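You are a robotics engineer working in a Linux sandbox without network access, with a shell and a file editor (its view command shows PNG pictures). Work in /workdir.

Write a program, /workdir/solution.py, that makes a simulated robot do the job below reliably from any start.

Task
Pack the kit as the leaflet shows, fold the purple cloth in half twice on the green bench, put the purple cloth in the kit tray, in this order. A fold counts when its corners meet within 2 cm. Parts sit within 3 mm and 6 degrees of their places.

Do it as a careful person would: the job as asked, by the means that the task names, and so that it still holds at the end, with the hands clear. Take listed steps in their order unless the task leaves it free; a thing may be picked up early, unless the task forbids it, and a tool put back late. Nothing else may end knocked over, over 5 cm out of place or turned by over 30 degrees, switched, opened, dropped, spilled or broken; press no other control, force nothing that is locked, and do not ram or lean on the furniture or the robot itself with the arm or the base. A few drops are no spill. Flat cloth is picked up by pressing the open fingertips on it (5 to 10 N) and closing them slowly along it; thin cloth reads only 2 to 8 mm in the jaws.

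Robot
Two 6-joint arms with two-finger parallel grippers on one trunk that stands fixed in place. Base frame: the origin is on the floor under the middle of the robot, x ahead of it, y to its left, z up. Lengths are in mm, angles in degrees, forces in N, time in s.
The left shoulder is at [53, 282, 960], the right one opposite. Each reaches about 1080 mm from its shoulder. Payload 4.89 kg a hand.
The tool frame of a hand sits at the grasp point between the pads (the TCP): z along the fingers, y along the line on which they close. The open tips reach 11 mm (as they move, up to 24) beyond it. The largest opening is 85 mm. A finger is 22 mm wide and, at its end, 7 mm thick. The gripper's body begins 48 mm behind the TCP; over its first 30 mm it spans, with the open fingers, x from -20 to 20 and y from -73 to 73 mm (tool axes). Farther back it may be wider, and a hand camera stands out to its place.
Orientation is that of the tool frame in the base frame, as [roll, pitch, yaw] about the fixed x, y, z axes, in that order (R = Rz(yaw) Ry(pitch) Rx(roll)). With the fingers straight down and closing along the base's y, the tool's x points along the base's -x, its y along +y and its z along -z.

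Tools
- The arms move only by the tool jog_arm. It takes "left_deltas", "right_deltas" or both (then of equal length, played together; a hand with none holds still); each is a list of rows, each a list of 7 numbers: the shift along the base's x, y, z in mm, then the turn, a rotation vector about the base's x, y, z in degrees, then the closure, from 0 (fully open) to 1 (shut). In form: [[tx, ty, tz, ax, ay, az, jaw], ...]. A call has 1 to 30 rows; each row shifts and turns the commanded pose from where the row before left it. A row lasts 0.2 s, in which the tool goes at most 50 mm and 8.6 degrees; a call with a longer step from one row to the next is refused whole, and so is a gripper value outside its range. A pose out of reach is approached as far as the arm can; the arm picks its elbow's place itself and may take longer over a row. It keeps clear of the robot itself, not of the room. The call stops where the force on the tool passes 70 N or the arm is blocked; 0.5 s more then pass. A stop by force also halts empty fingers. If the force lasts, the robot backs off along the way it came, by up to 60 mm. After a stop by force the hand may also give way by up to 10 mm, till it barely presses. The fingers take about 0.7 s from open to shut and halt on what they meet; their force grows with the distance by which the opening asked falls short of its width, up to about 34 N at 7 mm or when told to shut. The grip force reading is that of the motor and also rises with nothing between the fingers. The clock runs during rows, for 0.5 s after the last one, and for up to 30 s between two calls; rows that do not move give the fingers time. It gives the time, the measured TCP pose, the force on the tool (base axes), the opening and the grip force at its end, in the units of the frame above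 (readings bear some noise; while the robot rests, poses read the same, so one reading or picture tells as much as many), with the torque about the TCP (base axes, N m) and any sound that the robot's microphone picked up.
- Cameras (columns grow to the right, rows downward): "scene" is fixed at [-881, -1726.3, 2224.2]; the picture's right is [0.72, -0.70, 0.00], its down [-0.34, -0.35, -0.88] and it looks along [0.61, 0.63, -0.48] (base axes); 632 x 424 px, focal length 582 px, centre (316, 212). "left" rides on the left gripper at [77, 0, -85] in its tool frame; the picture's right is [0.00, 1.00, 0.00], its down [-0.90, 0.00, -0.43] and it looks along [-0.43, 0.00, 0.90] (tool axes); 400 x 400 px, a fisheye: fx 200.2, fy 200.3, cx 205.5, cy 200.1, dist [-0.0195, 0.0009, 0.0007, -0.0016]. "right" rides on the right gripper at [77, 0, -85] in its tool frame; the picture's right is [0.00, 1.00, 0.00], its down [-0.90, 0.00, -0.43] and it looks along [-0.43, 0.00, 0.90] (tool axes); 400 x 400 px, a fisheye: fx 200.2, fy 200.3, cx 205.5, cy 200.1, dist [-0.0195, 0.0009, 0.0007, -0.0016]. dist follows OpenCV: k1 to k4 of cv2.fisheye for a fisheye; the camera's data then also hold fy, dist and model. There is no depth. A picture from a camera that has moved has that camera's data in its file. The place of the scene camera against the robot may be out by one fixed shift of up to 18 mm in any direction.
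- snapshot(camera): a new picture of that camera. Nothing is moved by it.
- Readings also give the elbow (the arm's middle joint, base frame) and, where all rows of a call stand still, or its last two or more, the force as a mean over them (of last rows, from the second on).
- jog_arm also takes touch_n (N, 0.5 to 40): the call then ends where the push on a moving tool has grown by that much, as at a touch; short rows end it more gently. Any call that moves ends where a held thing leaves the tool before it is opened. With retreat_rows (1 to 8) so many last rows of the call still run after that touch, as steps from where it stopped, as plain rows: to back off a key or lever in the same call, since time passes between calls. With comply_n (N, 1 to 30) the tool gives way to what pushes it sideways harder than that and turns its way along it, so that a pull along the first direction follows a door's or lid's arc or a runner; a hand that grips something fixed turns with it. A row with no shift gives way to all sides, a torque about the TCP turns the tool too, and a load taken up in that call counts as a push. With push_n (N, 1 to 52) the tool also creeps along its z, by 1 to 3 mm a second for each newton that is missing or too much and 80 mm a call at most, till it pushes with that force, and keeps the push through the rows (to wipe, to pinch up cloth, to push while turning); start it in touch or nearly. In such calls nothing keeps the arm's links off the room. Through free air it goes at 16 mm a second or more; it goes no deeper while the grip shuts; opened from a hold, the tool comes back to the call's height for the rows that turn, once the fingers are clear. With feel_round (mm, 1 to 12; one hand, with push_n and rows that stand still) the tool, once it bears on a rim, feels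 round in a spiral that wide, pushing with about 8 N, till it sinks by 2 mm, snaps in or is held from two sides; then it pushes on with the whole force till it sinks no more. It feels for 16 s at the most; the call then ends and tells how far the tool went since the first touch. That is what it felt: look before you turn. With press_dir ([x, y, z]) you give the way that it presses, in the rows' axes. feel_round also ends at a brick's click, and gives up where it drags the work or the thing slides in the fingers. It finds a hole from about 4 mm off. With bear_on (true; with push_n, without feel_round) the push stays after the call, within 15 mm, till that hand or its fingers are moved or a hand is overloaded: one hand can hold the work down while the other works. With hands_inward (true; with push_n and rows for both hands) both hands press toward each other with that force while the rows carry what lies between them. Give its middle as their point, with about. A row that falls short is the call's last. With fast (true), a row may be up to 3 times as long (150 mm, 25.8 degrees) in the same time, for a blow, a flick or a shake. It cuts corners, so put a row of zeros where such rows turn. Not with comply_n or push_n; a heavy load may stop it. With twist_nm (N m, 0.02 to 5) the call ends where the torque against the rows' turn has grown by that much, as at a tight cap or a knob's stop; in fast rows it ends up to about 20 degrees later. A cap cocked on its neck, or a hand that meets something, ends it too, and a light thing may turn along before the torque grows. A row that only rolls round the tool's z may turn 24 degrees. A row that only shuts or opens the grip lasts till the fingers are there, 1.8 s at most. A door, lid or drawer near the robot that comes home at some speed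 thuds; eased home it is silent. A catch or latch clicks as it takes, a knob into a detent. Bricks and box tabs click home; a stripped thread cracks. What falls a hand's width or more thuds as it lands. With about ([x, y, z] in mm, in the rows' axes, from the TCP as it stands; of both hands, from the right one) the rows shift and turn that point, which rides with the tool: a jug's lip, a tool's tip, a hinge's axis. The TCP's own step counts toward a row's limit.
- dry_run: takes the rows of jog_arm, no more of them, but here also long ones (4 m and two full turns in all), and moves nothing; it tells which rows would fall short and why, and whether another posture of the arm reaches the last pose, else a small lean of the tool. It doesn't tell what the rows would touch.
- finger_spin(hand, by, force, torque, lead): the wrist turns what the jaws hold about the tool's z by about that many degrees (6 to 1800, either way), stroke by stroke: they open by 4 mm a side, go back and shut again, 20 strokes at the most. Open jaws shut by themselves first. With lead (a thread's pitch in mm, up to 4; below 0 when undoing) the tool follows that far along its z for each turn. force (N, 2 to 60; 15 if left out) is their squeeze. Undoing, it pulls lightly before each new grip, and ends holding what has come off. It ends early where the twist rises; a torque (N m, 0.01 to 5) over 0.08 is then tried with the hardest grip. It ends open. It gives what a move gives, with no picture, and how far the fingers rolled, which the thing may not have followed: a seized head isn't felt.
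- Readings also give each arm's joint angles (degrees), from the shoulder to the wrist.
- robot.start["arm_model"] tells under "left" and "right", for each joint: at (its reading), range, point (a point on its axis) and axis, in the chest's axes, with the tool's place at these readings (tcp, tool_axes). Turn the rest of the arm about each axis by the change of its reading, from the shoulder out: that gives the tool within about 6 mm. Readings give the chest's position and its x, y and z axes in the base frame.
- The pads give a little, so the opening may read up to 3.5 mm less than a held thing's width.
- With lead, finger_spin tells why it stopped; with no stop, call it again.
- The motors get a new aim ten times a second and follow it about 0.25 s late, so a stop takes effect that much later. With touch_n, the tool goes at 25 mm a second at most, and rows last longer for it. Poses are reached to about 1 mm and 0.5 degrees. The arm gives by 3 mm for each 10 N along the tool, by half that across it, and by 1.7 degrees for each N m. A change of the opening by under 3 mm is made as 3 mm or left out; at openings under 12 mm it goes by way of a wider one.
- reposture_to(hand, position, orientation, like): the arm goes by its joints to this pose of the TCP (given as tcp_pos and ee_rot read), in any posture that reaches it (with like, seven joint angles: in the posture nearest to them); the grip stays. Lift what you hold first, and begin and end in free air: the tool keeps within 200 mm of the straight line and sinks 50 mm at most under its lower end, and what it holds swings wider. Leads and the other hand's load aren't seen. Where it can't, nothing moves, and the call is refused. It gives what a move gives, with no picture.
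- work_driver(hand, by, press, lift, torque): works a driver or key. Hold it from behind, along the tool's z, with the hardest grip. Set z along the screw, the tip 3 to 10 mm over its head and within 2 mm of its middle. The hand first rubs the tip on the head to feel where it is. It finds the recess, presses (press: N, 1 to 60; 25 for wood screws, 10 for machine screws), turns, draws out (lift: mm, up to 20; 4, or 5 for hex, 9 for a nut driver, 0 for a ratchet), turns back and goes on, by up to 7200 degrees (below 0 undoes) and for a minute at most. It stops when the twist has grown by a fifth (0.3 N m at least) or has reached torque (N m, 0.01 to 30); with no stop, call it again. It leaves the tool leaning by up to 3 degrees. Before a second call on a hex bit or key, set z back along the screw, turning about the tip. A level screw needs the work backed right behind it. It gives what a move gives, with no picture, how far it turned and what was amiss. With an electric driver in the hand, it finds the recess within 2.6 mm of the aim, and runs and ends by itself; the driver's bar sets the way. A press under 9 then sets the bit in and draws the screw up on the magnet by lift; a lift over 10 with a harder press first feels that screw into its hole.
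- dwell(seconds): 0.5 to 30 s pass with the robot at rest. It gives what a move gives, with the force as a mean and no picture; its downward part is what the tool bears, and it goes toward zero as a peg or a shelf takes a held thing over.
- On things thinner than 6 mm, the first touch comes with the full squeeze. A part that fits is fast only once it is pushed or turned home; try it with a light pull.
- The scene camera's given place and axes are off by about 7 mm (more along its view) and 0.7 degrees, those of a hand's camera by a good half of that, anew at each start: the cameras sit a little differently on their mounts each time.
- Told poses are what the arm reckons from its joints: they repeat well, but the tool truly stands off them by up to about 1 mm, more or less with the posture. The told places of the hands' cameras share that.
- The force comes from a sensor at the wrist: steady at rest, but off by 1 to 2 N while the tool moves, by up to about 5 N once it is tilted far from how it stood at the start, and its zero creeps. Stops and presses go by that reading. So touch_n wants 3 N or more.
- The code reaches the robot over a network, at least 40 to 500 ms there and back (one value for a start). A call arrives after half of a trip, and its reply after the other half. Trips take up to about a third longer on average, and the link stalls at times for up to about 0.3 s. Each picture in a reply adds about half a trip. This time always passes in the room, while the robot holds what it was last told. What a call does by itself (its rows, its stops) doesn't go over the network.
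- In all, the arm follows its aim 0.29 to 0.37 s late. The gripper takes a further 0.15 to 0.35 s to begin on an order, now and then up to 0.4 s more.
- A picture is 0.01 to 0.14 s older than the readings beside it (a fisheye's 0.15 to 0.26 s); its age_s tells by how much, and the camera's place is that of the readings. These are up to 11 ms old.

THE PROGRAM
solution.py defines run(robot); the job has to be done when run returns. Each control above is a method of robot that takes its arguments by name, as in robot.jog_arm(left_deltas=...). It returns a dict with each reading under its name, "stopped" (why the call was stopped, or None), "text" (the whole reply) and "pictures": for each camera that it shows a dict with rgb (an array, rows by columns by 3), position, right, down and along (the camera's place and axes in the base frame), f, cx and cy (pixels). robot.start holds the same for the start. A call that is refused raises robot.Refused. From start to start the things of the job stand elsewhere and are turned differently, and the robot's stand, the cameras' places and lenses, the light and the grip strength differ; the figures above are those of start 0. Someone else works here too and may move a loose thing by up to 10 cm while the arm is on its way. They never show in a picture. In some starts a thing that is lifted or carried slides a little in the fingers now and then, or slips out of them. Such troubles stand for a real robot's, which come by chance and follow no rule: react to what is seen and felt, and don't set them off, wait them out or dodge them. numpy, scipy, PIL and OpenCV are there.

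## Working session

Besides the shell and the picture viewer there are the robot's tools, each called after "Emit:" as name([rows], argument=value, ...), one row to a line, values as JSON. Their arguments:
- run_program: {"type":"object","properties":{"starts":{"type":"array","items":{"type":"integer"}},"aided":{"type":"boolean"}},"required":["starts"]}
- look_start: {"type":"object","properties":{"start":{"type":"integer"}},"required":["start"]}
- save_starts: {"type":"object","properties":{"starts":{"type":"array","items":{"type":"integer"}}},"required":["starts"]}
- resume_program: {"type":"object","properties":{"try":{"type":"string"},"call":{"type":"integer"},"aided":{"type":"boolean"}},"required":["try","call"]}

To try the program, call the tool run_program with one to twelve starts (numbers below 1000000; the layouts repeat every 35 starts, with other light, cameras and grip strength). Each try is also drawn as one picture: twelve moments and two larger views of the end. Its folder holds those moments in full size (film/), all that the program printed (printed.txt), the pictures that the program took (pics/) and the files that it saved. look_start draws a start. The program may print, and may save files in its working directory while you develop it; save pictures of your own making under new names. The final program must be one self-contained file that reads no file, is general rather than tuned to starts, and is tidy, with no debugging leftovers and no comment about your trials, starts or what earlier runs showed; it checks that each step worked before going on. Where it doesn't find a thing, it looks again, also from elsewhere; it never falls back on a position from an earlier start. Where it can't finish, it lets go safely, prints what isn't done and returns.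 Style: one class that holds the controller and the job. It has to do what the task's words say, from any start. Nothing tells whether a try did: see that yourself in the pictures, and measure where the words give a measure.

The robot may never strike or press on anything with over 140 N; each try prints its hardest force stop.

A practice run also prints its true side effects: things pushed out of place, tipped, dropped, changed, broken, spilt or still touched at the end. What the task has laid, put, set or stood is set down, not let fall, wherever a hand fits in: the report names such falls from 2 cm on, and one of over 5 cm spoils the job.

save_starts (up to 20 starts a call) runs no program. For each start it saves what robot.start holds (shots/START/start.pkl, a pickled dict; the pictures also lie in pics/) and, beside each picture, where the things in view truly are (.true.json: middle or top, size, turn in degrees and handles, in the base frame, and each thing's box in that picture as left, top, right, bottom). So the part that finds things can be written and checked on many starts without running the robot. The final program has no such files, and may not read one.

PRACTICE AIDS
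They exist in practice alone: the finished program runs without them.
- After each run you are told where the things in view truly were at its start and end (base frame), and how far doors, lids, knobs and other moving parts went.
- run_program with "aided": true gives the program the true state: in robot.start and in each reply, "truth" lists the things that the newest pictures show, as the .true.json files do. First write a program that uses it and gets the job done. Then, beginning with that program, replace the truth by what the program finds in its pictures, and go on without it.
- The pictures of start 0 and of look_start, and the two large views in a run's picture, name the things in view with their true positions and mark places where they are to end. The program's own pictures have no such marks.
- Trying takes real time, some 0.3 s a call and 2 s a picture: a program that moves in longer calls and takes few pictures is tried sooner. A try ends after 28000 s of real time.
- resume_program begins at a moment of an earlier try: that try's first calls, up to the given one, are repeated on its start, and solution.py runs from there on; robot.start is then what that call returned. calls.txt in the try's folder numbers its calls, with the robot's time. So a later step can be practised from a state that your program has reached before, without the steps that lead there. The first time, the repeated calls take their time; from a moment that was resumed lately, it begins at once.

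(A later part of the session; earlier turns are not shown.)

```bash
cd /workdir; cat src/p6_cloth_see.py src/p7_cloth.py
```

```text
    # ------------------------------------------------------------------ seeing the cloth

    def cloth_outline(self, view, points, least=4000):
        """Those of a plane's grid of points that lie on the cloth's outline; None if no cloth shows."""
        image = self.sample(view, points)
        tint = chroma(image)
        purple = (tint.sum(-1) > 0.6) & (tint[..., 1] > tint[..., 0]) & (tint[..., 0] > 0)
        labels = ndimage.label(cv2.morphologyEx(purple.astype(np.uint8), cv2.MORPH_CLOSE, disc(6)))[0]
        body = labels == np.bincount(labels[purple], minlength=2)[1:].argmax() + 1
        if body.sum() < least:
            return None
        bench = (tint[..., 0] < -0.15) & (tint[..., 1] > -0.45)
        blue = image[..., 2] - image[..., 1] * (np.exp(np.median(tint[bench, 1])) if bench.sum() > 200 else 0.85)
        hem = (cv2.dilate(body.astype(np.uint8), disc(9)) > 0) & (blue > 0.45 * np.median(blue[body & purple]))
        whole = cv2.morphologyEx((body | hem).astype(np.uint8), cv2.MORPH_CLOSE, disc(3))
        outline = max(cv2.findContours(whole, cv2.RETR_EXTERNAL, cv2.CHAIN_APPROX_NONE)[0], key=cv2.contourArea)
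        return points[outline[:, 0, 1], outline[:, 0, 0]]

    @staticmethod
    def corner(outline, direction):
        """The corner of an outline that points in a direction."""
        reach = outline @ direction
        return np.average(outline, 0, np.exp(reach - reach.max())) + 4.0 * direction

    def cloth_corners(self, view, middle, half, z=CLOTH_TOP):
        """The corners of the lying cloth: near left, near right, far right, far left; or None."""
        outline = self.cloth_outline(view, at(plan_grid(middle, half), z))
        if outline is None or np.abs(outline[:, :2] - middle[:2]).max() > half - 2:
            return None
        yaw = (cv2.minAreaRect(outline[:, :2].astype(np.float32))[2] + 45) % 90 - 45
        return np.array([self.corner(outline[:, :2], way) for way in heading(yaw + np.array([135, 225, 315, 45]))])

    def see_cloth(self, near=None, height=215):
        """The corners of the cloth on the bench, seen from right above its middle."""
        places = [] if near is None else [at(near, BENCH + height)]
        places += [(820, 400, 1060), (740, 300, 1080), (780, 540, 1080), (880, 330, 1040)]
        for place in places:
            self.go("left", gap=85)
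            view = self.look_from("left", place, attitude(0, 0))
            corners = self.cloth_corners(view, view.origin, 330)
            if corners is not None and np.linalg.norm(corners.mean(0) - view.origin[:2]) > 45:
                view = self.look_from("left", at(corners.mean(0), BENCH + height), attitude(0, 0))
                corners = self.cloth_corners(view, view.origin, 260)
            if corners is not None:
                return corners
        raise Failure("the cloth is not to be seen")

    def find_edge(self, y):
        """Finds how far ahead the bench's near edge is, from right above it."""
        x = 615.0
        for shift in (0, 60, -60, 120):
            view = self.look_from("left", (x, y + shift, 960), attitude(0, 0))
            image, grid = self.plan_view(view, BENCH, view.origin, 130)
            green = chroma(image).sum(-1) < -0.2
            green &= chroma(image)[..., 0] < -0.12
            if green.mean() < 0.05:
                x += 60
                continue
            level = image[..., 1] - image[..., 0]
            top = ndimage.binary_opening(level > 0.4 * np.median(level[green]), np.ones((7, 1)))
            starts = grid[top.argmax(0), 0, 0][top.any(0)]
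            x = float(np.percentile(starts, 30))
            if abs(x - view.origin[0]) < 40 and np.mean(np.abs(starts - x) < 4) > 0.35:
                self.edge = x - EDGE_BAND
                return
        raise Failure("the bench's edge is not to be seen")

    def see_flap(self, y):
        """How far left the corner of the cloth is that hangs over the bench's edge near y, or None."""
        view = self.look_from("left", (self.edge - 120, y, 875), attitude(0, 0))
        grid = plan_grid(np.array([y, BENCH - 75]), 70)
        outline = self.cloth_outline(view, np.insert(grid, 0, self.edge, -1), 800)
        return None if outline is None else self.corner(outline, unit([0, 1, -1]))[1]

    def see_corner(self, view, near, way):
        """The corner of the lying cloth that should be near a point and point along a bearing, or None."""
        outline = self.cloth_outline(view, at(plan_grid(near, 40), CLOTH_TOP), 300)
        corner = None if outline is None else self.corner(outline[:, :2], heading(way))
        return corner if corner is not None and np.abs(corner - near).max() < 30 else None

    # ------------------------------------------------------------------ handling the cloth

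    @staticmethod
    def tips_at(point, axes, gap=None):
        """A hand's part of a leg that puts the middle of its shut fingertips at a point."""
        return np.asarray(point, float) - FINGER_TIP * axes[:, 2], axes, gap

    def lowest_tip_at(self, point, axes, gap=None):
        """As tips_at, but for the lower edge of the fingertips of a leaning hand."""
        return self.tips_at(point + 11 * np.clip(axes[2, 0] / 0.2, -1, 1) * axes[:, 0], axes, gap)

    def press(self, spots, gap, force, level):
        """Sets open fingertips down on the cloth; spots maps hands to (xy, axes)."""
        self.play(*({hand: self.lowest_tip_at(at(xy, z), axes, gap) for hand, (xy, axes) in spots.items()}
                    for z in (level + 45, level)), step=40)
        for _ in range(3):
            self.play({**dict.fromkeys(spots, (None, None, None)), "rows": 10}, push_n=force, press_dir=DOWNWARD)
            if all(self.reading[hand + "_contact_force"][2] > force - 4 for hand in spots):
                break

    def pinch(self, spots, gap, level, rows):
        """Pinches the cloth up off the bench, and tells whether each hand has some of it."""
        self.press(spots, gap, 8, level)
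        self.play({**dict.fromkeys(spots, (None, None, 0)), "rows": rows}, push_n=8, press_dir=DOWNWARD)
        self.play({**{hand: (self.pose(hand)[0] + 4 * UP, None, None) for hand in spots}, "rows": 3}, {"rows": 2})
        return self.has_cloth(*spots)

    def has_cloth(self, *hands):
        return all(0.7 < self.reading[hand + "_finger_gap"] < 15 for hand in hands)

    def unpinch(self, hands, gap):
        """Lets a pinched fold go and smooths it out."""
        self.play({**dict.fromkeys(hands, (None, None, None)), "rows": 6}, push_n=6, press_dir=DOWNWARD)
        self.play({**dict.fromkeys(hands, (None, None, gap)), "rows": 8}, push_n=6, press_dir=DOWNWARD)
        self.play({hand: (self.pose(hand)[0] + 70 * UP, None, None) for hand in hands}, step=20)

    def slide(self, start, yaw, path, end_yaw, level=CLOTH_TOP):
        """Presses the left fingertips on the cloth and slides it along a path, turning it on the way."""
        self.go("left", at(start, 850), attitude(yaw, 0), 80)
        self.press({"left": (start, attitude(yaw, 0))}, 80, 7, level)
        z = self.pose("left")[0][2]
        yaws = np.linspace(yaw, end_yaw, len(path) + 1)[1:]
        self.play(*({"left": (at(xy, z), attitude(way, 0), None)} for xy, way in zip(path, yaws)),
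                  step=12, twist=3.5, push_n=7, press_dir=DOWNWARD)
        self.go("left", at(self.pose("left")[0], 800), step=40)

    def tray_wall(self):
        """How far to the left the tray reaches."""
        return self.on_tray(*(TRAY_HALF * [[1, 1], [1, -1], [-1, 1], [-1, -1]]).T)[:, 1].max()

    def first_fold_legs(self, spots, ahead):
        """The way of the pinched middle of the cloth: up till both halves hang, then down toward the robot."""
        across = np.cross(UP, at(ahead, 0))
        return [{hand: self.lowest_tip_at(at(xy + forward * ahead, BENCH + up), turn(across, -pitch) @ axes)
                 for hand, (xy, axes) in spots.items()}
                for forward, up, pitch in ((0, 20, 0), (10, 60, 8), (40, 145, 20), (40, 118, 20), (-20, 96, 30),
                                           (-85, 32, 45), (-105, 10, 45))]

    def plan_first_fold(self):
        """Where the cloth's middle is to lie, how it is to be turned, and how the right hand leans
        to get to it over the packed tray."""
        best, shape = (-np.inf, None), self.hand_shape(32)
        for yaw, nearer, aside, lean in product((0, -10, -20), (0, 22), range(0, 72, 8), range(10, 50, 2)):
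            ahead, left = heading(yaw), heading(yaw + 90)
            xy = np.array([self.edge + CLOTH / 2 + 5 - nearer, self.tray_wall() + 28 - CLOTH / 2 * ahead[1] + aside])
            axes = attitude(yaw + 90, lean, 180)
            cost = 0.02 * aside + 0.05 * lean + 0.25 * nearer - 0.3 * yaw
            if 10 - cost <= best[0]:
                continue
            poses = [self.lowest_tip_at(at(xy + forward * ahead, BENCH), axes) for forward in (0, 20)]
            poses += [leg["right"] for leg in self.first_fold_legs({"right": (xy, axes)}, ahead)]
            if all(self.in_reach("right", *pose[:2]) for pose in poses):
                worth = min(10, *(self.clearance(None, xy, pose[0] + shape @ pose[1].T) for pose in poses)) - cost
                if worth > best[0]:
                    best = (worth, (xy + (CLOTH / 2 - 14) * left, yaw, lean))
        if best[1] is None:
            raise Failure("the tray leaves no room to fold the cloth within reach")
        return best[1]

    @staticmethod
    def yaw_of(corners):
        return bearing(corners[0] + corners[3] - corners[1] - corners[2]) - 90

    def lay_out(self, middle, yaw, near):
        """Slides the open cloth till it lies around a point, turned as asked; gives its corners."""
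        for _ in range(4):
            corners = self.see_cloth(near)
            now = self.yaw_of(corners)
            if np.abs(np.linalg.norm(corners - np.roll(corners, 1, 0), axis=1) - CLOTH).max() > 25:
                raise Failure("the cloth does not lie open")
            if np.linalg.norm(corners.mean(0) - middle) < 9 and abs(now - yaw) < 4:
                return corners
            self.slide(corners.mean(0) - 60 * heading(now), now, [middle - 60 * heading(yaw)], yaw, BENCH - 3)
            near = middle
        raise Failure("the cloth does not slide to its place")

    def fold_once(self, near):
        """Pinches the cloth at both ends of its middle line, lifts it and lays it down doubled."""
        middle, turned, lean = self.plan_first_fold()
        for _ in range(3):
            corners = self.lay_out(middle, turned, near)
            yaw = self.yaw_of(corners)
            ahead, left = heading(yaw), heading(yaw + 90)
            spots = {"left": (corners[[0, 3]].mean(0) - 16 * left + self.v["dl"] * ahead, attitude(yaw - 90, 8)),
                     "right": (corners[[1, 2]].mean(0) + 12 * left + self.v["dr"] * ahead, attitude(yaw + 90, lean, 180))}
            over = {hand: self.lowest_tip_at(at(xy, BENCH + 130), axes, 32) for hand, (xy, axes) in spots.items()}
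            self.play({"left": (at(middle + [-20, 150], 920), attitude(-45, 0), None),
                       "right": ([640, 0, 970], attitude(60, lean, 180), None)}, over)
            if self.pinch(spots, 32, BENCH + 5, 6):
                legs = self.first_fold_legs(spots, ahead)
                self.play(legs[0], step=15)
                if self.halves_match(spots, corners, ahead):
                    break
            self.unpinch(HANDS, 32)
            self.park("right")
            near = middle
        else:
            raise Failure("the cloth cannot be pinched up")
        self.play(*legs[1:3], step=15)
        held = self.has_cloth(*HANDS)
        self.play(*legs[3:], step=12)
        self.play({**dict.fromkeys(HANDS, (None, None, 16)), "rows": 2})
        self.play(*({hand: (self.pose(hand)[0] + at(-back * ahead, up), None, None) for hand in HANDS}
                    for back, up in ((25, 6), (40, 60), (40, 130))), step=15)
        self.park("right")
        strip = self.see_cloth(middle - 40 * ahead)
        sides = np.linalg.norm(strip - np.roll(strip, 1, 0), axis=1)
        if not held or np.abs(sides - CLOTH * np.array([0.5, 1, 0.5, 1])).max() > 25:
            raise Failure("the first fold has not come out right")
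        return strip

    def halves_match(self, spots, corners, ahead):
        return True

    def hang_over_edge(self, strip):
        """Turns the doubled cloth end on to the robot and slides that end over the bench's edge.

        Gives the lower left corner of the flap that hangs there and the far left corner on the bench.
        """
        x, wall = self.edge + CLOTH / 2 + 4, self.tray_wall()
        y = min(wall + 150, np.sqrt(1040 ** 2 - (self.edge + 120) ** 2) - 372)
        yaw = bearing(strip[3] - strip[2]) - 90
        self.slide(strip[2:].mean(0) - 64 * heading(yaw), yaw - 90, [(x, wall + 160), (x, wall + 150), (x, y)], 0)
        strip = self.see_cloth((x, y))
        yaw = bearing(strip[3] - strip[0])
        start = strip[0] + (OVERHANG + 28) * heading(yaw) - 68 * heading(yaw + 90)
        self.slide(start, yaw, [(self.edge + 25, y)], 0)
        view = self.look_from("left", (self.edge + 130, y + 30, 955), attitude(0, 0))
        far = self.see_corner(view, np.array([self.edge + CLOTH - OVERHANG, y + CLOTH / 4]), 45)
        flap = self.see_flap(y + CLOTH / 4)
        if far is None or flap is None or abs(far[0] - self.edge - CLOTH + OVERHANG) > 12:
            raise Failure("the cloth does not hang over the bench's edge as it should")
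        return flap, far

    @staticmethod
    def sideways(hand, inward, lean, roll):
        """Tool axes for a hand that points at the cloth from its own side, mirrored for the other hand."""
        return attitude(-SIDE[hand] * inward, lean, ROLL[hand] + SIDE[hand] * roll)

    def take_flap(self, ys, z):
        """Closes both hands on the hanging flap by its faces, each from its own side."""
        gaps = {"left": 48, "right": 66}

        def leg(back, out, shut=False):
            poses = {}
            for hand in HANDS:
                axes = self.sideways(hand, 52, 80, 14)
                point = np.array([self.edge + 36.4 - 0.633 * gaps[hand], ys[hand] + SIDE[hand] * out, z])
                poses[hand] = self.tips_at(point - back * axes[:, 2], axes, 0 if shut else gaps[hand])
            return poses

        self.play(*({"right": ([560, -50, 950], attitude(60, 20, roll), None)} for roll in (-60, 60)),
                  {"left": ([self.edge - 40, ys["left"] + 120, 850], self.sideways("left", 52, 35, 0), gaps["left"]),
                   "right": ([self.edge - 60, ys["right"] - 160, 860], self.sideways("right", 52, 40, 45), gaps["right"])},
                  leg(70, 14), step=30)
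        for _ in range(3):
            self.play(leg(25, 12), step=30)
            self.play(leg(-3, 0), step=10, touch_n=8)
            self.reading = self.robot.dwell(seconds=0.5)
            self.play({**leg(0, 0, shut=True), "rows": 6}, {"rows": 3})
            if self.has_cloth(*HANDS):
                return
            self.play({**leg(0, 0), "rows": 5})
            z += 5
        raise Failure("the hanging end of the cloth cannot be taken")

    def fold_twice(self, strip):
        """Takes the doubled cloth by its near end and turns that over onto the far end."""
        flap, far = self.hang_over_edge(strip)
        ys = {"left": flap - 26, "right": flap - 106}
        z = BENCH - max(52, CLOTH - 12 - (far[0] - self.edge))
        self.take_flap(ys, z)
        self.probe("took")
        lowest = {"left": 0, "right": BENCH + (46 if ys["right"] - self.tray_wall() < 90 else 21)}

        def leg(x, level, roll, share, slack):
            return {hand: self.tips_at(
                [x, ys[hand] - SIDE[hand] * slack, max(level, lowest[hand] * (share > 0.5))],
                self.sideways(hand, 52 + share * {"left": 23, "right": 6}[hand], 80 - 32 * min(1, 1.3 * share),
                              min(roll, {"left": 255, "right": 260}[hand]))) for hand in HANDS}

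        crease = far[0] - CLOTH / 2 - 2
        self.play(leg(self.edge - 22, z + 6, 34, 0, 3.6), leg(self.edge - 30, BENCH - 5, 90, 0.1, 12),
                  leg(self.edge - 22, BENCH + 35, 135, 0.2, 12), leg(self.edge + 15, BENCH + 75, 165, 0.35, 12),
                  leg(crease, BENCH + 98, 185, 0.5, 12), step=12)
        seen = self.see_corner(self.look("left"), far - [8, 0], 45)       # the far end gives a little
        far = far - [8, 0] if seen is None else seen
        self.probe("up", far=far, flap=flap)
        shift = far[1] - self.v["by"] - ys["left"]
        ys = {hand: y + shift for hand, y in ys.items()}
        self.play(leg(crease + 65, BENCH + 65, 215, 0.8, 9.6), leg(far[0] - self.v["bx"] - 8, BENCH + 32, 270, 1, 4.8),
                  leg(far[0] - self.v["bx"], BENCH + 14, 270, 1, 2), step=10)
        self.probe("laid")
        self.play({**dict.fromkeys(HANDS, (None, None, 14)), "rows": 3})
        self.probe("open")
        self.play(*({hand: (self.pose(hand)[0] + [10, SIDE[hand] * out, up], None, None) for hand in HANDS}
                    for out, up in ((24, 6), (44, 60))), step=8)
        self.play({"left": ([self.edge + 100, ys["left"] + 20, 880], self.sideways("left", 30, 20, 100), None),
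                   "right": ([600, -50, 950], attitude(60, 20, -90), None)})
        square = self.see_cloth(far - CLOTH / 4, 190)
        if np.abs(np.linalg.norm(square - np.roll(square, 1, 0), axis=1) - CLOTH / 2).max() > 28:
            raise Failure("the second fold has not come out right")
        return square

    def fold_cloth(self):
        near = self.see_cloth().mean(0)
        self.find_edge(near[1])
        self.square = self.fold_twice(self.fold_once(near))

    def stow_cloth(self):
        """Pinches the folded cloth across its four loose corners, so that they stay together,
        and lays it into the tray's compartment."""
        self.find_tray("left")
        square = self.square
        out = unit(square[3] - square.mean(0))
        spot, axes = square[3] - self.v["s"] * out, attitude(bearing(out), 0)
        self.go("left", at(spot, 870), axes, 85)
        if not self.pinch({"left": (spot, axes)}, self.v["g"], BENCH + 8, 12):
            raise Failure("the folded cloth cannot be pinched up")
        self.probe("pinched")
        self.play(*({"left": self.lowest_tip_at(at(spot - back * out, BENCH + up), axes)}
                    for back, up in ((15, 50), (90, 180), (90, 250))), step=14)
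        yaw = bearing(self.tray_axes[0]) % 180 - 90
        out, axes = heading(yaw + 45), attitude(yaw + 45, 0)
        spot = self.on_tray(0, COMPARTMENT_V) - 3 * heading(yaw) - 15 * heading(yaw + 90) + (98 - self.v["s"]) * out
        self.play({"left": self.lowest_tip_at(at(spot - 95 * out, BENCH + 250), axes), "right": ([600, -250, 950], None, None)},
                  step=25)
        self.play(*({"left": self.lowest_tip_at(at(spot - back * out, TRAY_FLOOR + up), axes)}
                    for back, up in ((95, 161), (92, 120), (46, 86), (-5, 26), (0, 7))), step=10)
        self.probe("down")
        self.go("left", gap=self.v["rel"], rows=6)
        self.go("left", self.pose("left")[0] + 60 * UP, step=20)
        view = self.look_from("left", at(self.on_tray(0, COMPARTMENT_V), 950), attitude(0, 0))
```

```bash
cd /workdir; cat src/p2_see.py src/p3_plan.py src/p9_run.py src/dbg.py src/x1.py
```

```text
    # ------------------------------------------------------------------ seeing

    def as_view(self, hand, picture):
        """The picture with the camera's place corrected by the mount's measured error."""
        axes = np.array([picture[k] for k in ("right", "down", "along")], float)
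        origin, axes = self.remount(np.array(picture["position"], float), axes, self.mount[hand])
        return View(np.asarray(picture["rgb"], np.float32), origin, axes, picture)

    @staticmethod
    def remount(origin, axes, error):
        return origin + error[:3] @ axes, turn(error[3:], 1) @ axes

    @staticmethod
    def sample(view, points):
        """The colours in which a two-dimensional array of points in the room appears."""
        q = (points - view.origin) @ view.axes.T
        off_axis = np.hypot(q[..., 0], q[..., 1]) + 1e-9
        angle = np.arctan2(off_axis, q[..., 2])
        lens = view.lens
        spread = angle * np.polyval([*lens["dist"][::-1], 1.0], angle ** 2) / off_axis
        cols = (lens["cx"] + lens["f"] * spread * q[..., 0]).astype(np.float32)
        rows = (lens["cy"] + lens["fy"] * spread * q[..., 1]).astype(np.float32)
        return cv2.remap(view.rgb, cols, rows, cv2.INTER_CUBIC)

    def plan_view(self, view, z, middle, half):
        """The picture laid out on the level z, and the x and y of each of its pixels."""
        grid = plan_grid(middle, half)
        return self.sample(view, at(grid, z)), grid

    @staticmethod
    def ring_mean(image, inner, outer):
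        span = np.arange(-int(outer) - 1, int(outer) + 2)
        r = np.hypot(span[:, None], span)
        kernel = np.clip(np.minimum(r - inner, outer - r) + 0.5, 0, 1).astype(np.float32)
        return cv2.filter2D(image, -1, kernel / kernel.sum())

    @staticmethod
    def peaks(score, least, grid, most=14):
        found = np.argwhere((score == ndimage.maximum_filter(score, 21)) & (score > least))
        found = found[np.argsort(-score[tuple(found.T)])][:most]
        return [grid[tuple(k)] for k in found]

    def ring_colour(self, view, xy, z, radii):
        points = xy + np.asarray(radii, float)[:, None, None] * heading(np.arange(0, 360, 15))
        return np.median(self.sample(view, at(points, z)).reshape(-1, 3), 0)

    def fit_circle(self, view, kind, xy, z):
        """The middle of a hole or of a part's top near xy, from its edges; None if there is none."""
        xy = np.array(xy[:2], float)
        start = xy.copy()
        offsets = np.arange(-6, 6.01, 0.25)
        edges = {"hole": [(HOLE_RADIUS, 1)], "tube": [(11.8, 1)], "spool": [(8.9, -1), (14.0, 1)]}[kind]
        faint = {"hole": 0.1, "tube": 2.0, "spool": 0.4}[kind]
        for window in (4.0, 2.5, 1.5, 1.2):
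            spokes = heading(np.arange(0, 360, 7.5))
            if kind == "tube":      # toward the camera the cap's side hides the edge of its top
                away = (xy - view.origin[:2]) / (view.origin[2] - z)
                spokes = spokes[spokes @ away > -0.03]
                own = self.ring_colour(view, xy, z, [2, 4, 6])
            misses, strengths = [], []
            for radius, sign in edges:
                rgb = self.sample(view, at(xy + spokes[:, None] * (radius + offsets)[:, None], z))
                if kind == "tube":
                    level = np.linalg.norm(rgb - own, axis=-1)
                    level += 60 * np.linalg.norm(chroma(rgb) - chroma(own), axis=-1)
                else:
                    level = yellowness(rgb) if kind == "spool" else np.sqrt(np.maximum(rgb.sum(-1), 1))
                slope = np.maximum(sign * ndimage.gaussian_filter1d(level, 1.5, order=1), 0)
                weight = (slope * np.exp(-0.5 * (offsets / window) ** 2)) ** 4 + 1e-12
                misses.append(weight @ offsets / weight.sum(1))
                strengths.append(weight.max(1) ** 0.25)
            misses, strengths = np.concatenate(misses), np.concatenate(strengths)
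            terms = np.c_[np.tile(spokes, (len(edges), 1)), np.repeat(np.eye(len(edges)), len(spokes), 0)]
            clear = np.minimum(strengths / min(np.median(strengths), 3 * faint), 1)
            weight = clear
            for _ in range(6):
                normal = terms.T @ (terms * weight[:, None]) + np.diag([0.1, 0.1] + [4.0] * len(edges))
                fit = np.linalg.solve(normal, terms.T @ (weight * misses))
                left = misses - terms @ fit
                weight = clear / (1 + (left / 0.4) ** 2)
            xy += fit[:2]
        on_circle = np.mean((np.abs(left) < 0.7) & (clear > 0.3))
        self.dbg = (on_circle, fit[2:], np.median(strengths))
        if (on_circle < 0.65 or np.abs(fit[2:]).max() > 1.3 or np.median(strengths) < faint
                or np.linalg.norm(xy - start) > 9):
            return None
        return xy

    def find_holes(self, view, middle, half):
        image, grid = self.plan_view(view, RACK_TOP, middle, half)
        light = np.log(np.maximum(image.mean(-1), 0) + 10)
        around = self.ring_mean(light, 13.5, 16.5)
        uneven = np.sqrt(np.maximum(self.ring_mean(light ** 2, 13.5, 16.5) - around ** 2, 0))
        score = around - self.ring_mean(light, -1, 10) - 1.5 * uneven
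        fits = [self.fit_circle(view, "hole", xy, RACK_TOP) for xy in self.peaks(score, 0.25, grid)]
        return [xy for xy in fits if xy is not None]

    def find_tops(self, view, kind, foot, middle, half):
        """The parts of one kind that stand upright on the level foot, as (xy, colour)."""
        z = foot + KINDS[kind]["height"]
        image, grid = self.plan_view(view, z, middle, half)
        if kind == "spool":
            span = np.arange(-16, 17)
            r = np.hypot(span[:, None], span)
            rings = np.exp(-0.5 * ((r - 7.3) / 1.8) ** 2) + 0.7 * np.exp(-0.5 * ((r - 15.2) / 1.5) ** 2)
            rings = np.where(r < 16.5, rings - rings[r < 16.5].mean(), 0).astype(np.float32)
            yellow = yellowness(image)
            spread = self.ring_mean(yellow ** 2, -1, 16.5) - self.ring_mean(yellow, -1, 16.5) ** 2
            score = cv2.filter2D(yellow, -1, rings / np.sqrt((rings ** 2).sum() * (r < 16.5).sum()))
            guesses = self.peaks(score / np.sqrt(np.maximum(spread, 0) + 9), 0.35, grid)
        else:
            tint = chroma(image)
            inside = self.ring_mean(tint, -1, 9.5)
            uneven = np.sqrt(np.maximum(self.ring_mean(tint ** 2, -1, 9.5) - inside ** 2, 0).sum(-1))
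            contrast = np.linalg.norm(inside - self.ring_mean(tint, 13, 17), axis=-1)
            guesses = self.peaks(contrast - 1.5 * uneven, 0.12, grid, 24)
        tops = []
        for guess in guesses:
            xy = self.fit_circle(view, kind, guess, z)
            if xy is None or any(np.linalg.norm(xy - other) < 15 for other, _ in tops):
                continue
            colour = self.top_colour(view, kind, xy, z)
            if colour is not None:
                tops.append((xy, colour))
        return tops

    def top_colour(self, view, kind, xy, z):
        """The tint of a part's top and, for a spool, its lightness against its own yellow ring."""
        if kind == "tube":
            rgb = self.ring_colour(view, xy, z, [2, 5, 8])
            return np.r_[chroma(rgb), 0.0] if np.linalg.norm(chroma(rgb)) > 0.45 else None
        rgb = self.ring_colour(view, xy, z, [11, 12])
        ring = self.ring_colour(view, xy, z, [7, 8])
        return np.r_[chroma(rgb), np.log((rgb.mean() + 10) / (ring.mean() + 10))]

    # ------------------------------------------------------------------ planning grasps

    def on_tray(self, u, v):
        return self.tray_middle + np.stack(np.broadcast_arrays(u, v), -1) @ self.tray_axes

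    def slot_place(self, kind, slot):
        return self.on_tray(SLOTS_U[slot], KINDS[kind]["row_v"])

    @staticmethod
    def hand_shape(gap):
        """Points on the outside of a hand, in its tool frame."""
        half = gap / 2
        blocks = [  # half width, inner and outer side, from and to along the fingers
            (11, half, half + 7, -15, 22), (14, half + 5, half + 22, -30, -18), (18, half, half + 30, -48, -32),
            (20, 0, max(half + 30, 62), -78, -48), (42, 0, 45, -160, -80), (60, 0, 60, -290, -170)]
        points = [[x, side * y, z] for width, inner, outer, back, front in blocks for side in (-1, 1)
                  for x in (-width, 0, width) for y in (inner, outer) for z in np.linspace(back, front, 5)]
        return np.array(points + [CAMERA + 22 * side * d for d in np.eye(3) for side in (-1, 1)])

    def clearance(self, part, xy, points):
        """The room between points of a hand and everything but the part, which is to stand at xy."""
        posts = [(*other.xy, other.radius, other.top) for other in self.parts
                 if part is None or (other.kind, other.slot) != (part.kind, part.slot)]
        posts += [(*peg, 5, PEG_TOP) for peg in self.slot_place("spool", np.arange(5))
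                  if np.linalg.norm(peg - xy) > 10]
        posts = np.array(posts)[:, None]
        low = points[points[:, 2] < CARRY + 10]
        by_posts = np.maximum(np.linalg.norm(low[:, :2] - posts[..., :2], axis=-1) - posts[..., 2],
                              low[:, 2] - posts[..., 3])
        outside = (np.abs((low[:, :2] - self.tray_middle) @ self.tray_axes.T) - TRAY_HALF).max(1)
        by_walls = np.maximum(np.maximum(outside, -outside - 6), low[:, 2] - TRAY_RIM)
        leaflet = self.leaflet_foot - 8 + (points[:, 2] - BENCH) * np.tan(np.radians(LEAFLET_LEAN))
        return float(min(by_posts.min(initial=99), by_walls.min(initial=99), (leaflet - points[:, 0]).min()))

    def best_approach(self, hand, part, xy, top, lean, grip):
        """The most room that a hand can have with the part's top at a place, and its axes for that."""
        flipped = hand == "right"
        shape = self.hand_shape(2 * part.radius + 2 * JAW_PLAY)
        best = (-np.inf, None)
        for toward in range(10, 131, 5) if flipped else range(-120, 31, 5):
            axes = attitude(toward, lean, ROLL[hand])
            tcp = at(xy, top) - axes @ grip
            if self.in_reach(hand, tcp, axes) and self.in_reach(hand, tcp + 80 * UP, axes):
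                room = self.clearance(part, xy, tcp + shape @ axes.T)
                room = min(room, 6) + 0.05 * min(room, 20) - 0.004 * abs(abs(toward) - 65)
                if room > best[0]:
                    best = (room, axes)
        return best

    def plan_transfer(self, hand, part, xy, foot):
        """How to take the part and stand it at xy: the tool's axes at either end, which have one
        lean so that the part stays upright, and the place of the part's top in the tool frame."""
        best = (1.0, None)
        flipped = hand == "right"
        for lean in range(15, 51, 5) if flipped else (5, 15, 25):
            up = attitude(0, lean, ROLL[hand])[2]
            for rank, (across, along) in enumerate(PAD_SPOTS):
                grip = np.array([across if flipped else -across, 0, along]) + KINDS[part.kind]["bite"] * up
                room_to, put = self.best_approach(hand, part, xy, foot + part.height, lean, grip)
                if room_to > best[0]:
                    room_from, take = self.best_approach(hand, part, part.xy, part.top, lean, grip)
                    worth = min(room_from, room_to) - 0.03 * abs(lean - 35) - 0.7 * rank
                    if worth > best[0]:
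                        best = (worth, (take, put, grip))
                        self.dbg = min(room_from, room_to), rank
        return best[1]

    # ------------------------------------------------------------------ the job

    def let_go(self):
        """Sets down what a hand may hold, opens the hands and lifts them clear."""
        for hand in HANDS:
            here = self.pose(hand)[0]
            if self.gap[hand] < 1 and self.reading[hand + "_finger_gap"] > 0.7 and here[2] > BENCH + 30:
                self.go(hand, at(here, BENCH + 30), step=5, touch_n=5)
            self.go(hand, gap=max(self.gap[hand], 45))
            if self.edge is not None and here[2] < BENCH:
                self.go(hand, self.pose(hand)[0] - 90 * self.pose(hand)[1][:, 2], step=20)
            self.rise(hand, CARRY + 80)

    def work(self):
        steps = {"packing the kit": self.pack_kit, "folding the cloth": self.fold_cloth,
                 "putting the cloth in the tray": self.stow_cloth}
        for number, step in enumerate(steps.values()):
            try:
                step()
            except (Failure, self.robot.Refused) as trouble:
                print(f"Not done: {', '.join(list(steps)[number:])} ({trouble}).")
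                self.let_go()
                return
        print("The kit is packed, and the folded cloth lies in the tray.")


def run(robot):
    KitPacker(robot).work()


import pickle, traceback
class Spy:
    def __init__(s, robot): s.r = robot; s.start = robot.start; s.Refused = robot.Refused; s.truth = {}; s.n = 0; s.calls = 0; s.take(robot.start)
    def take(s, r):
        for t in r.get('truth') or []:
            s.truth[t['name'] + ('^' if 'top' in t else '')] = t
    def __getattr__(s, k):
        f = getattr(s.r, k)
        def g(**kw):
            r = f(**kw); s.take(r); s.last = r; s.calls += 1
            if r.get('stopped') and 'left the tool' not in r['stopped'] and 'as much as was asked' not in r['stopped']: print(f' #{s.calls} STOP', r['stopped'][11:60], end=' ')
            if any('reach' in x for x in r): print(f'   #{s.calls} REACH')
            if k == 'jog_arm':
                for x in r:
                    if 'sound' in x or 'heard' in x or 'microph' in x: print(f'   #{s.calls}', x, str(r[x])[:80])
            return r
        return g
class Dev(KitPacker):
    def look(s, hand):
        v = super().look(hand); r = s.robot; r.n += 1
        import sys
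        fr = sys._getframe(1); fr = fr.f_back if fr.f_code.co_name == 'look_from' else fr
        d = dict(v.lens); d.update(cam=hand, tag=fr.f_code.co_name, truth=r.last.get('truth'), mount=s.mount[hand], call=r.calls,
                                   read={k: x for k, x in s.reading.items() if k not in ('pictures', 'truth', 'text', 'arm_model')})
        pickle.dump(d, open(f'v{r.n:03d}_{hand}_{d["tag"]}.pkl', 'wb'))
        return v
    def note(s, tag, hand, v):
        if v is None or tag == 'felt' or np.abs(v).max() > 2.5 or (tag == 'down' and (s.dbg is None or np.abs(s.dbg).max() > 1.5)):
            print(tag, None if v is None else np.round(v, 1).tolist(), *([s.dbg, s.reading[hand + '_finger_gap']] if tag == 'down' else []), end=' ')
    def calibrate(s, hand):
        super().calibrate(hand); t = s.robot.truth.get('kit tray')
        print('cal', t and (s.tray_middle - t['centre'][:2]).round(1), end=' ')
    def pack_part(s, part):
        print(f'{part.kind[0]}{part.slot}#{s.robot.calls}', end=' '); super().pack_part(part)
    def find_again(s, part):
        print('AGAIN', s.robot.n, end=' '); super().find_again(part); print(part.xy.round(), end=' ')
def run(robot):
    d = Dev(Spy(robot))
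    try: d.work()
    except Exception: print(traceback.format_exc()[-700:])
def I(v): return None if v is None else np.round(v).astype(int).tolist()
def spread(C): return int(round(np.linalg.norm(C[:, None] - C, axis=-1).max()))
class Dev2(Dev):
    def C(s):
        t = s.robot.truth.get('purple cloth'); return None if t is None else np.array(t['own_corners'])
    def stow_cloth(s):
        super().stow_cloth(); s.prc('f3')
    def prc(s, tag):
        C = s.C()
        if C is not None: M = C - C.mean(0); print('\n ', tag, spread(C), 'x', I(M[:, 0]), 'y', I(M[:, 1]), 'z', I(C[:, 2] - 741), end=' ')
    def find_edge(s, y):
        super().find_edge(y); t = s.robot.truth.get('green bench^'); print('edge', t and round(s.edge - t['top'][0] + 283, 1), end=' ')
    def plan_first_fold(s):
        r = super().plan_first_fold(); print('plan', round(r[0][1] - s.tray_wall()), round(r[0][0] - s.edge), r[1:], end=' '); return r
    def lay_out(s, *a):
        c = super().lay_out(*a); C = s.C(); print('flat', C is not None and I((c - C[:, :2]).mean(0)), end=' '); return c
    def halves_match(s, spots, corners, ahead):
        if SAVE: s.look('left'); s.look('right')
        return super().halves_match(spots, corners, ahead)
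    def fold_once(s, near):
        c = super().fold_once(near); C = s.C()
        if C is not None: print('\n  f1', I((C[0] - C[3])[:2]), I((C[1] - C[2])[:2]), end=' ')
        return c
    def see_flap(s, y):
        c = super().see_flap(y); C = s.C(); print('flap', c is not None and C is not None and round(c - C[[0, 3], 1].mean(), 1), end=' '); return c
    def see_corner(s, view, near, way):
        c = super().see_corner(view, near, way); C = s.C(); print('far', c is not None and C is not None and I(c - C[1:3, :2].mean(0)), end=' '); return c
    def fold_twice(s, strip):
        c = super().fold_twice(strip); s.prc('f2'); C = s.C(); print('seen', C is not None and I(c[3] - C[:, :2].mean(0)), end=''); return c
    def cloth_only(s):
        s.calibrate('left')
        s.play({"left": ([600, 520, 1030], attitude(0, 0), None), "right": ([700, -220, 1000], attitude(-70, 0), None)}, {"right": ([600, -150, 960], attitude(50, 20, 180), None)})
        s.leaflet_foot = 980; s.fold_cloth(); s.stow_cloth()
SAVE = True; MODE = 'work'
def run(robot):
    d = Dev2(Spy(robot))
    try: getattr(d, MODE)()
    except Exception: print(traceback.format_exc()[-500:])
import os, json
DEF = dict(dl=0, dr=0, spin=1, bx=20, by=30, s=34, g=85, rel=30, pats=[])
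def variant():
    for f in sorted(os.listdir('/workdir/tmp/q')):
        try: os.rename('/workdir/tmp/q/'+f,'/workdir/tmp/qd/'+f)
        except OSError as e: continue
        v = json.load(open('/workdir/tmp/qd/'+f)); return {**DEF, **v}
    return DEF
LOG = {}
class X(Dev2):
    def C(s):
        C = super().C(); return None if C is None else np.roll(C, s.v['spin'], 0)
    def rec(s, tag, **k):
        t = s.robot.truth.get('purple cloth')
        LOG[tag] = dict(C=s.C(), t=t, L=s.pose('left'), R=s.pose('right'), gap=[s.reading[h + '_finger_gap'] for h in HANDS], E=s.edge, tray=(s.tray_middle, s.tray_axes), call=s.robot.calls, **k)
        pickle.dump(LOG, open('log.pkl', 'wb'))
    def probe(s, tag, **k):
        if tag != 'up': s.look('left')
        s.rec(tag, **k)
    def prc(s, tag, **k): s.rec(tag, **k); print(tag, spread(s.C()), end=' ')
    def see_flap(s, y):
        c = KitPacker.see_flap(s, y); s.rec('flap', seen=c); return c
    def see_corner(s, *a): return KitPacker.see_corner(s, *a)
    def calibrate(s, h): KitPacker.calibrate(s, h)
    def find_edge(s, y): KitPacker.find_edge(s, y)
    def plan_first_fold(s): return KitPacker.plan_first_fold(s)
    def lay_out(s, *a):
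        c = KitPacker.lay_out(s, *a); s.rec('flat', seen=c); return c
    def fold_once(s, near):
        if s.v['spin']:
            c = s.see_cloth(near); now = s.yaw_of(c); near = np.array([s.edge + 185, max(c.mean(0)[1], s.tray_wall() + 195)])
            s.slide(c.mean(0), now - 45, [c.mean(0) * .3 + near * .7, near, near, near, near], 45, BENCH - 3)
        c = KitPacker.fold_once(s, near); s.rec('f1', seen=c); return c
    def fold_twice(s, strip):
        c = KitPacker.fold_twice(s, strip); s.prc('f2', seen=c); return c
    def pat(s, i, s0, s1, g0, g1, f):
        C = s.C(); k = C[:, :2].mean(0); D = unit(k - s.robot.truth['purple cloth']['centre'][:2]); A = attitude(bearing(D), 0)
        s.press({'left': (k - s0 * D, A)}, g0, f, TRAY_FLOOR + 8)
        p = s.pose('left')[0]
        if s1 != s0 or g0 != g1: s.go('left', p + at((s0 - s1) * D, 0), None, g1, rows=8, push_n=f, press_dir=DOWNWARD)
        s.go('left', s.pose('left')[0] + 50 * UP, step=15)
        s.look_from('left', at(k - 60 * D, 930), A); s.prc(f'pat{i}')
    def cloth_only(s):
        LOG['v'] = s.v
        s.calibrate('left')
        s.play({"left": ([600, 520, 1030], attitude(0, 0), None), "right": ([700, -220, 1000], attitude(-70, 0), None)}, {"right": ([600, -150, 960], attitude(50, 20, 180), None)})
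        s.leaflet_foot = 980; s.fold_cloth(); s.stow_cloth()
        for i, v in enumerate(s.v['pats']): s.pat(i, *v)
SAVE = False
def run(robot):
    d = X(Spy(robot)); d.v = variant()
    try: d.cloth_only()
    except Exception: print(traceback.format_exc()[-300:])
```

```bash
cd /workdir; cat src/p4_survey.py
```

```text
    # ------------------------------------------------------------------ the tray, the parts, the leaflet

    def find_row(self, view):
        """The rack's five holes, or the tubes in them, in a row; None if not all of them show."""
        middle = view.origin[:2] + view.axes[2, :2] * 100
        points = self.find_holes(view, middle, 340)
        if any(part.seated and part.kind == "tube" for part in self.parts):
            points += [xy for xy, _ in self.find_tops(view, "tube", TRAY_FLOOR, middle, 340)]
        for first, last in combinations(points, 2):
            if abs(np.linalg.norm(last - first) / np.ptp(SLOTS_U) - 1) < 0.1:
                row = np.linspace(first, last, 5)
                misses = np.linalg.norm(row[:, None] - np.array(points), axis=-1)
                if misses.min(1).max() < 4:
                    return np.array(points)[misses.argmin(1)]
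        return None

    def compartment_side(self, view, row):
        """The side of the row on which the tray goes on for the longer way: 1 left, -1 right, 0 unclear."""
        along = unit(row[-1] - row[0])
        across = np.array([-along[1], along[0]])
        wood = np.median(warmth(self.sample(view, at((row[1:] + row[:-1])[None] / 2, RACK_TOP))))

        def wooden(us, side):
            spots = row[2] + np.array(us)[:, None, None] * along + side * np.arange(115, 180, 8)[:, None] * across
            return np.mean(warmth(self.sample(view, at(spots, TRAY_RIM))) > wood - 0.35)

        left, right = (wooden((-90, -45, 0, 45, 90), side) - wooden((-130, 130), side) for side in (1, -1))
        return np.sign(left - right) if max(left, right) > 0.7 and abs(left - right) > 0.25 else 0

    def set_tray(self, middle, yaw):
        self.tray_middle, self.tray_axes = np.asarray(middle), heading(np.array([yaw, yaw + 90]))

    def find_tray(self, hand):
        """Looks over the bench till the rack shows; gives the view and the row of holes in it."""
        axes = attitude(50, 25, 180) if hand == "right" else attitude(-10, 10)
        places = [(790, 40, 1040), (700, 120, 1040), (830, 150, 1040), (720, -80, 1040), (850, -40, 1000)]
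        if self.tray_middle is not None:
            places.insert(0, (*self.tray_middle - [10, 30 if hand == "right" else -30], 1020))
        for place in places:
            view = self.look_from(hand, place, axes)
            row = self.find_row(view)
            side = 0 if row is None else self.compartment_side(view, row)
            if side:
                row = row[::-1] if side > 0 else row
                yaw = bearing(row[-1] - row[0])
                self.set_tray(row.mean(0) - KINDS["tube"]["row_v"] * heading(yaw + 90), yaw)
                return view, row
        raise Failure("the kit tray is not to be seen")

    def calibrate(self, hand):
        """Finds how the hand's camera sits on its mount, from views of the rack from several sides."""
        if hand == "right":
            sides = [((-10, -40, 950), attitude(100, 30, 180)), ((-20, -30, 950), attitude(45, 42, 180)),
                     ((-60, 30, 990), attitude(60, 10, 180))]
        else:
            sides = [((-10, 110, 970), attitude(-90, 10)), ((-110, 40, 960), attitude(-10, 10)),
                     ((-70, -40, 1000), attitude(35, 0))]
        sights = [self.find_tray(hand)]
        for offset, axes in sides * 2:
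            view = self.look_from(hand, at(self.slot_place("tube", 2), 0) + offset, axes)
            row = self.find_row(view)
            if row is not None and (row[-1] - row[0]) @ self.tray_axes[0] < 0:
                row = row[::-1]
            if row is not None and np.linalg.norm(row[2] - sights[0][1][2]) < 14:
                sights.append((view, row))
            else:
                again = self.find_tray(hand)
                if np.linalg.norm(again[1][2] - sights[0][1][2]) > 4:       # the tray has been moved
                    sights = [again]
            if len(sights) == 4:
                break
        rays = [(at(row, self.row_levels()) - view.origin) @ view.axes.T for view, row in sights]

        def misfit(x):
            self.set_tray(x[6:8], x[8])
            misses = [x[:6] / [4, 4, 7, 0.4, 0.4, 0.4]]
            for (view, _), ray in zip(sights, rays):
                origin, axes = self.remount(view.origin, view.axes, x[:6])
                ray = ray @ axes
                seen = origin[:2] + ray[:, :2] * ((self.row_levels() - origin[2]) / ray[:, 2])[:, None]
                off = seen - self.slot_place("tube", np.arange(5))
                misses += [off.mean(0) / 0.4, (off - off.mean(0)).ravel() / 0.25]
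            return np.concatenate(misses)

        start = np.r_[np.zeros(6), self.tray_middle, bearing(self.tray_axes[0])]
        found = least_squares(misfit, start, loss="soft_l1").x
        self.set_tray(found[6:8], found[8])
        self.mount[hand] = self.mount[hand] + found[:6]

    def row_levels(self):
        """The level of what shows in each slot of the tubes' row: the hole's rim or a tube's top."""
        levels = np.full(5, RACK_TOP)
        for part in self.parts:
            if part.seated and part.kind == "tube":
                levels[part.slot] = part.top
        return levels

    def track_tray(self, view, near):
        """Corrects the tray's place from the holes and parts that show around a point of it."""
        marks = [("hole", self.slot_place("tube", slot), RACK_TOP, 1.0)
                 for slot in np.flatnonzero(self.row_levels() == RACK_TOP)]
        marks += [(part.kind, self.slot_place(part.kind, part.slot), part.top, 0.1)
                  for part in self.parts if part.seated]
        pairs = [(xy, self.fit_circle(view, kind, xy, z), trust / (1 + (np.linalg.norm(xy - near) / 80) ** 2))
                 for kind, xy, z, trust in marks]
        pairs = [pair for pair in pairs if pair[1] is not None]
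        if len(pairs) < 2:
            return False
        expected, seen, weight = (np.array(column) for column in zip(*pairs))
        was, now = np.average(expected, 0, weight), np.average(seen, 0, weight)
        a, b = expected - was, seen - now
        angle = np.arctan2(weight @ (a[:, 0] * b[:, 1] - a[:, 1] * b[:, 0]), weight @ (a * b).sum(1) + 600)
        spin = turn(UP, np.degrees(angle))[:2, :2]
        if np.average(np.linalg.norm(a @ spin.T - b, axis=1), weights=weight) > 1.5:
            return False
        self.set_tray(now + spin @ (self.tray_middle - was), bearing(self.tray_axes[0]) + np.degrees(angle))
        for part in self.parts:
            if part.seated:
                part.xy = self.slot_place(part.kind, part.slot)
        return True

    def standing_parts(self, view, foot=BENCH):
        """The parts that stand upright on a level, well inside the view."""
        middle = view.origin[:2] + view.axes[2, :2] * 60
        found = [Part(kind, colour, xy, foot) for kind in KINDS
                 for xy, colour in self.find_tops(view, kind, foot, middle, 1.15 * (view.origin[2] - foot))]

        def is_side_of(part, other):
            body = (view.origin[:2] - other.xy) * other.height / (view.origin[2] - foot)
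            share = np.clip((part.xy - other.xy) @ body / (body @ body + 1e-6), 0, 1)
            return (part.kind == "tube" and (share > 0 or other.kind == "spool")
                    and np.linalg.norm(other.xy + share * body - part.xy) < other.radius + 3)

        def on_level(part):
            return (np.abs(self.tray_axes @ (part.xy - self.tray_middle)) < TRAY_HALF).all() == (foot > BENCH)

        return [part for part in found if on_level(part)
                and np.linalg.norm(part.xy - view.origin[:2]) < 1.1 * (view.origin[2] - part.top)
                and not any(other is not part and is_side_of(part, other) for other in found)]

    def survey(self):
        """Looks over the bench's right end from one place after another.

        After each look it yields the view and the parts that two views so far agree on.
        """
        once, twice = [], []
        for place, toward in (((760, -190, 1060), 25), ((790, -290, 1010), 80), ((720, -90, 1010), 40),
                              ((870, -190, 1010), 35), ((660, -260, 1010), 25), ((780, -420, 1010), 60),
                              ((840, -300, 990), 25), ((840, -90, 990), 60), ((680, -150, 990), 90)):
            view = self.look_from("right", place, attitude(toward, 25, 180))
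            seen = self.standing_parts(view)
            for part in seen:
                if any(self.alike(part, other) and np.linalg.norm(part.xy - other.xy) < 6 for other in once):
                    twice = [other for other in twice if not self.alike(part, other)
                             and np.linalg.norm(part.xy - other.xy) > 20] + [part]
            once += seen
            yield view, twice

    def find_parts(self):
        """Finds the five spools and the five tubes; gives the views that it took."""
        views = []
        for view, parts in self.survey():
            views.append(view)
            if all(sum(part.kind == kind for part in parts) == 5 for kind in KINDS):
                self.parts = parts
                return views
        raise Failure("five spools and five tubes are not to be seen")

    def find_again(self, part):
        """Looks for a part that is not where it was, and notes where the other loose ones are now."""
        for _, parts in self.survey():
            found = False
            for seen in parts:
                known = min((other for other in self.parts if other.kind == seen.kind),
                            key=lambda other: self.colour_gap(seen, other))
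                if not known.seated:
                    known.xy, known.foot = seen.xy, seen.foot
                    found |= known is part
            if found:
                return
        raise Failure(f"a {part.kind} is lost")

    @staticmethod
    def colour_gap(part, other):
        return np.linalg.norm((part.colour - other.colour) * [1, 0.6, 0.8])

    def alike(self, part, other):
        return part.kind == other.kind and self.colour_gap(part, other) < 0.33

    def find_drawing(self, view):
        """The leaflet's drawing of the kit from above: its place, and its colours by kind and slot."""
        lean = np.radians(LEAFLET_LEAN)
        right, up = np.array([0.0, -1.0, 0.0]), np.array([np.sin(lean), 0.0, np.cos(lean)])
        corner = np.array([(self.leaflet_foot or 980) - 40 * np.tan(lean), view.origin[1] + 330, BENCH - 40])

        def in_room(pixels):
            return corner + pixels[..., :1] * right + pixels[..., 1:] * up

        page = self.sample(view, in_room(np.stack(np.meshgrid(np.arange(660.0), np.arange(380.0)), -1)))
        warm = cv2.GaussianBlur(warmth(page), (0, 0), 1)
        light = page.min(-1)
        brown = (warm - np.median(warm[light >= np.percentile(light, 85)]) > 0.24) & (page.max(-1) > 35)
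        brown = cv2.morphologyEx(brown.astype(np.uint8), cv2.MORPH_OPEN, np.ones((3, 3)))
        for outline in cv2.findContours(brown, cv2.RETR_EXTERNAL, cv2.CHAIN_APPROX_SIMPLE)[0]:
            hull = cv2.convexHull(outline)
            middle, size, angle = cv2.minAreaRect(hull)
            if not (50 < min(size) < 130 and abs(max(size) / min(size) - 1.3) < 0.2
                    and cv2.contourArea(hull) > 0.88 * size[0] * size[1]):
                continue
            box = cv2.boxPoints((middle, size, angle))
            box = hull[np.linalg.norm(hull[:, 0] - box[:, None], axis=-1).argmin(1), 0].astype(np.float32)
            for start in range(4):
                corners = np.roll(box, start, 0)
                if np.linalg.norm(corners[1] - corners[0]) > np.linalg.norm(corners[2] - corners[1]):
                    continue
                to_page = cv2.getPerspectiveTransform(
                    np.float32(TRAY_HALF * [[-1, -1], [1, -1], [1, 1], [-1, 1]]), corners)

                def dots(v, radius, warp=to_page):
                    spots = np.c_[SLOTS_U, np.full(5, v)][:, None] + radius * heading(np.arange(0, 360, 20))
                    return np.median(self.sample(view, in_room(cv2.perspectiveTransform(spots, warp))), 1)

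                rack, tubes = dots(79, 4), dots(KINDS["tube"]["row_v"], 3)
                spools = dots(KINDS["spool"]["row_v"], 10)
                if (np.ptp(chroma(rack), axis=0).max() < 0.2
                        and np.linalg.norm(chroma(tubes) - chroma(rack), axis=1).min() > 0.2):
                    ray = in_room(np.array(middle)) - view.origin
                    place = view.origin + ray * (BENCH + 56 - view.origin[2]) / ray[2]
                    return place, {"tube": np.c_[chroma(tubes), np.zeros(5)],
                                   "spool": np.c_[chroma(spools), np.log(spools.mean(1) / rack.mean(1))]}
        return None

    def read_leaflet(self, views):
        """Gives each part its slot, by the colours in the leaflet's drawing of the kit from above."""
        sights = [sight for sight in map(self.find_drawing, views) if sight]
        place = sights[0][0] if sights else np.array([1000.0, -170.0, BENCH + 56])
        for offset in ((-125, -20, 170), (-130, -70, 170), (-130, 40, 180), (-190, -130, 230), (-190, 110, 230)):
            sight = self.find_drawing(self.look_from("right", place + offset, attitude(25, 55, 180)))
            if sight is None:
                continue
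            self.leaflet_foot = sight[0][0] - 56 * np.tan(np.radians(LEAFLET_LEAN))
            agreement = []
            for kind, drawn in sight[1].items():
                parts = [part for part in self.parts if part.kind == kind]
                drawn, real = (c - c.mean(0) for c in (drawn, np.array([part.colour for part in parts])))
                likeness = real @ drawn.T / np.linalg.norm(real) / np.linalg.norm(drawn)
                rows, slots = linear_sum_assignment(likeness, maximize=True)
                agreement.append(likeness[rows, slots].sum())
                for part, slot in zip(parts, slots):
                    part.slot = int(slot)
            self.dbg = agreement
            if min(agreement) > 0.85:
                return
        raise Failure("the leaflet cannot be read")
```

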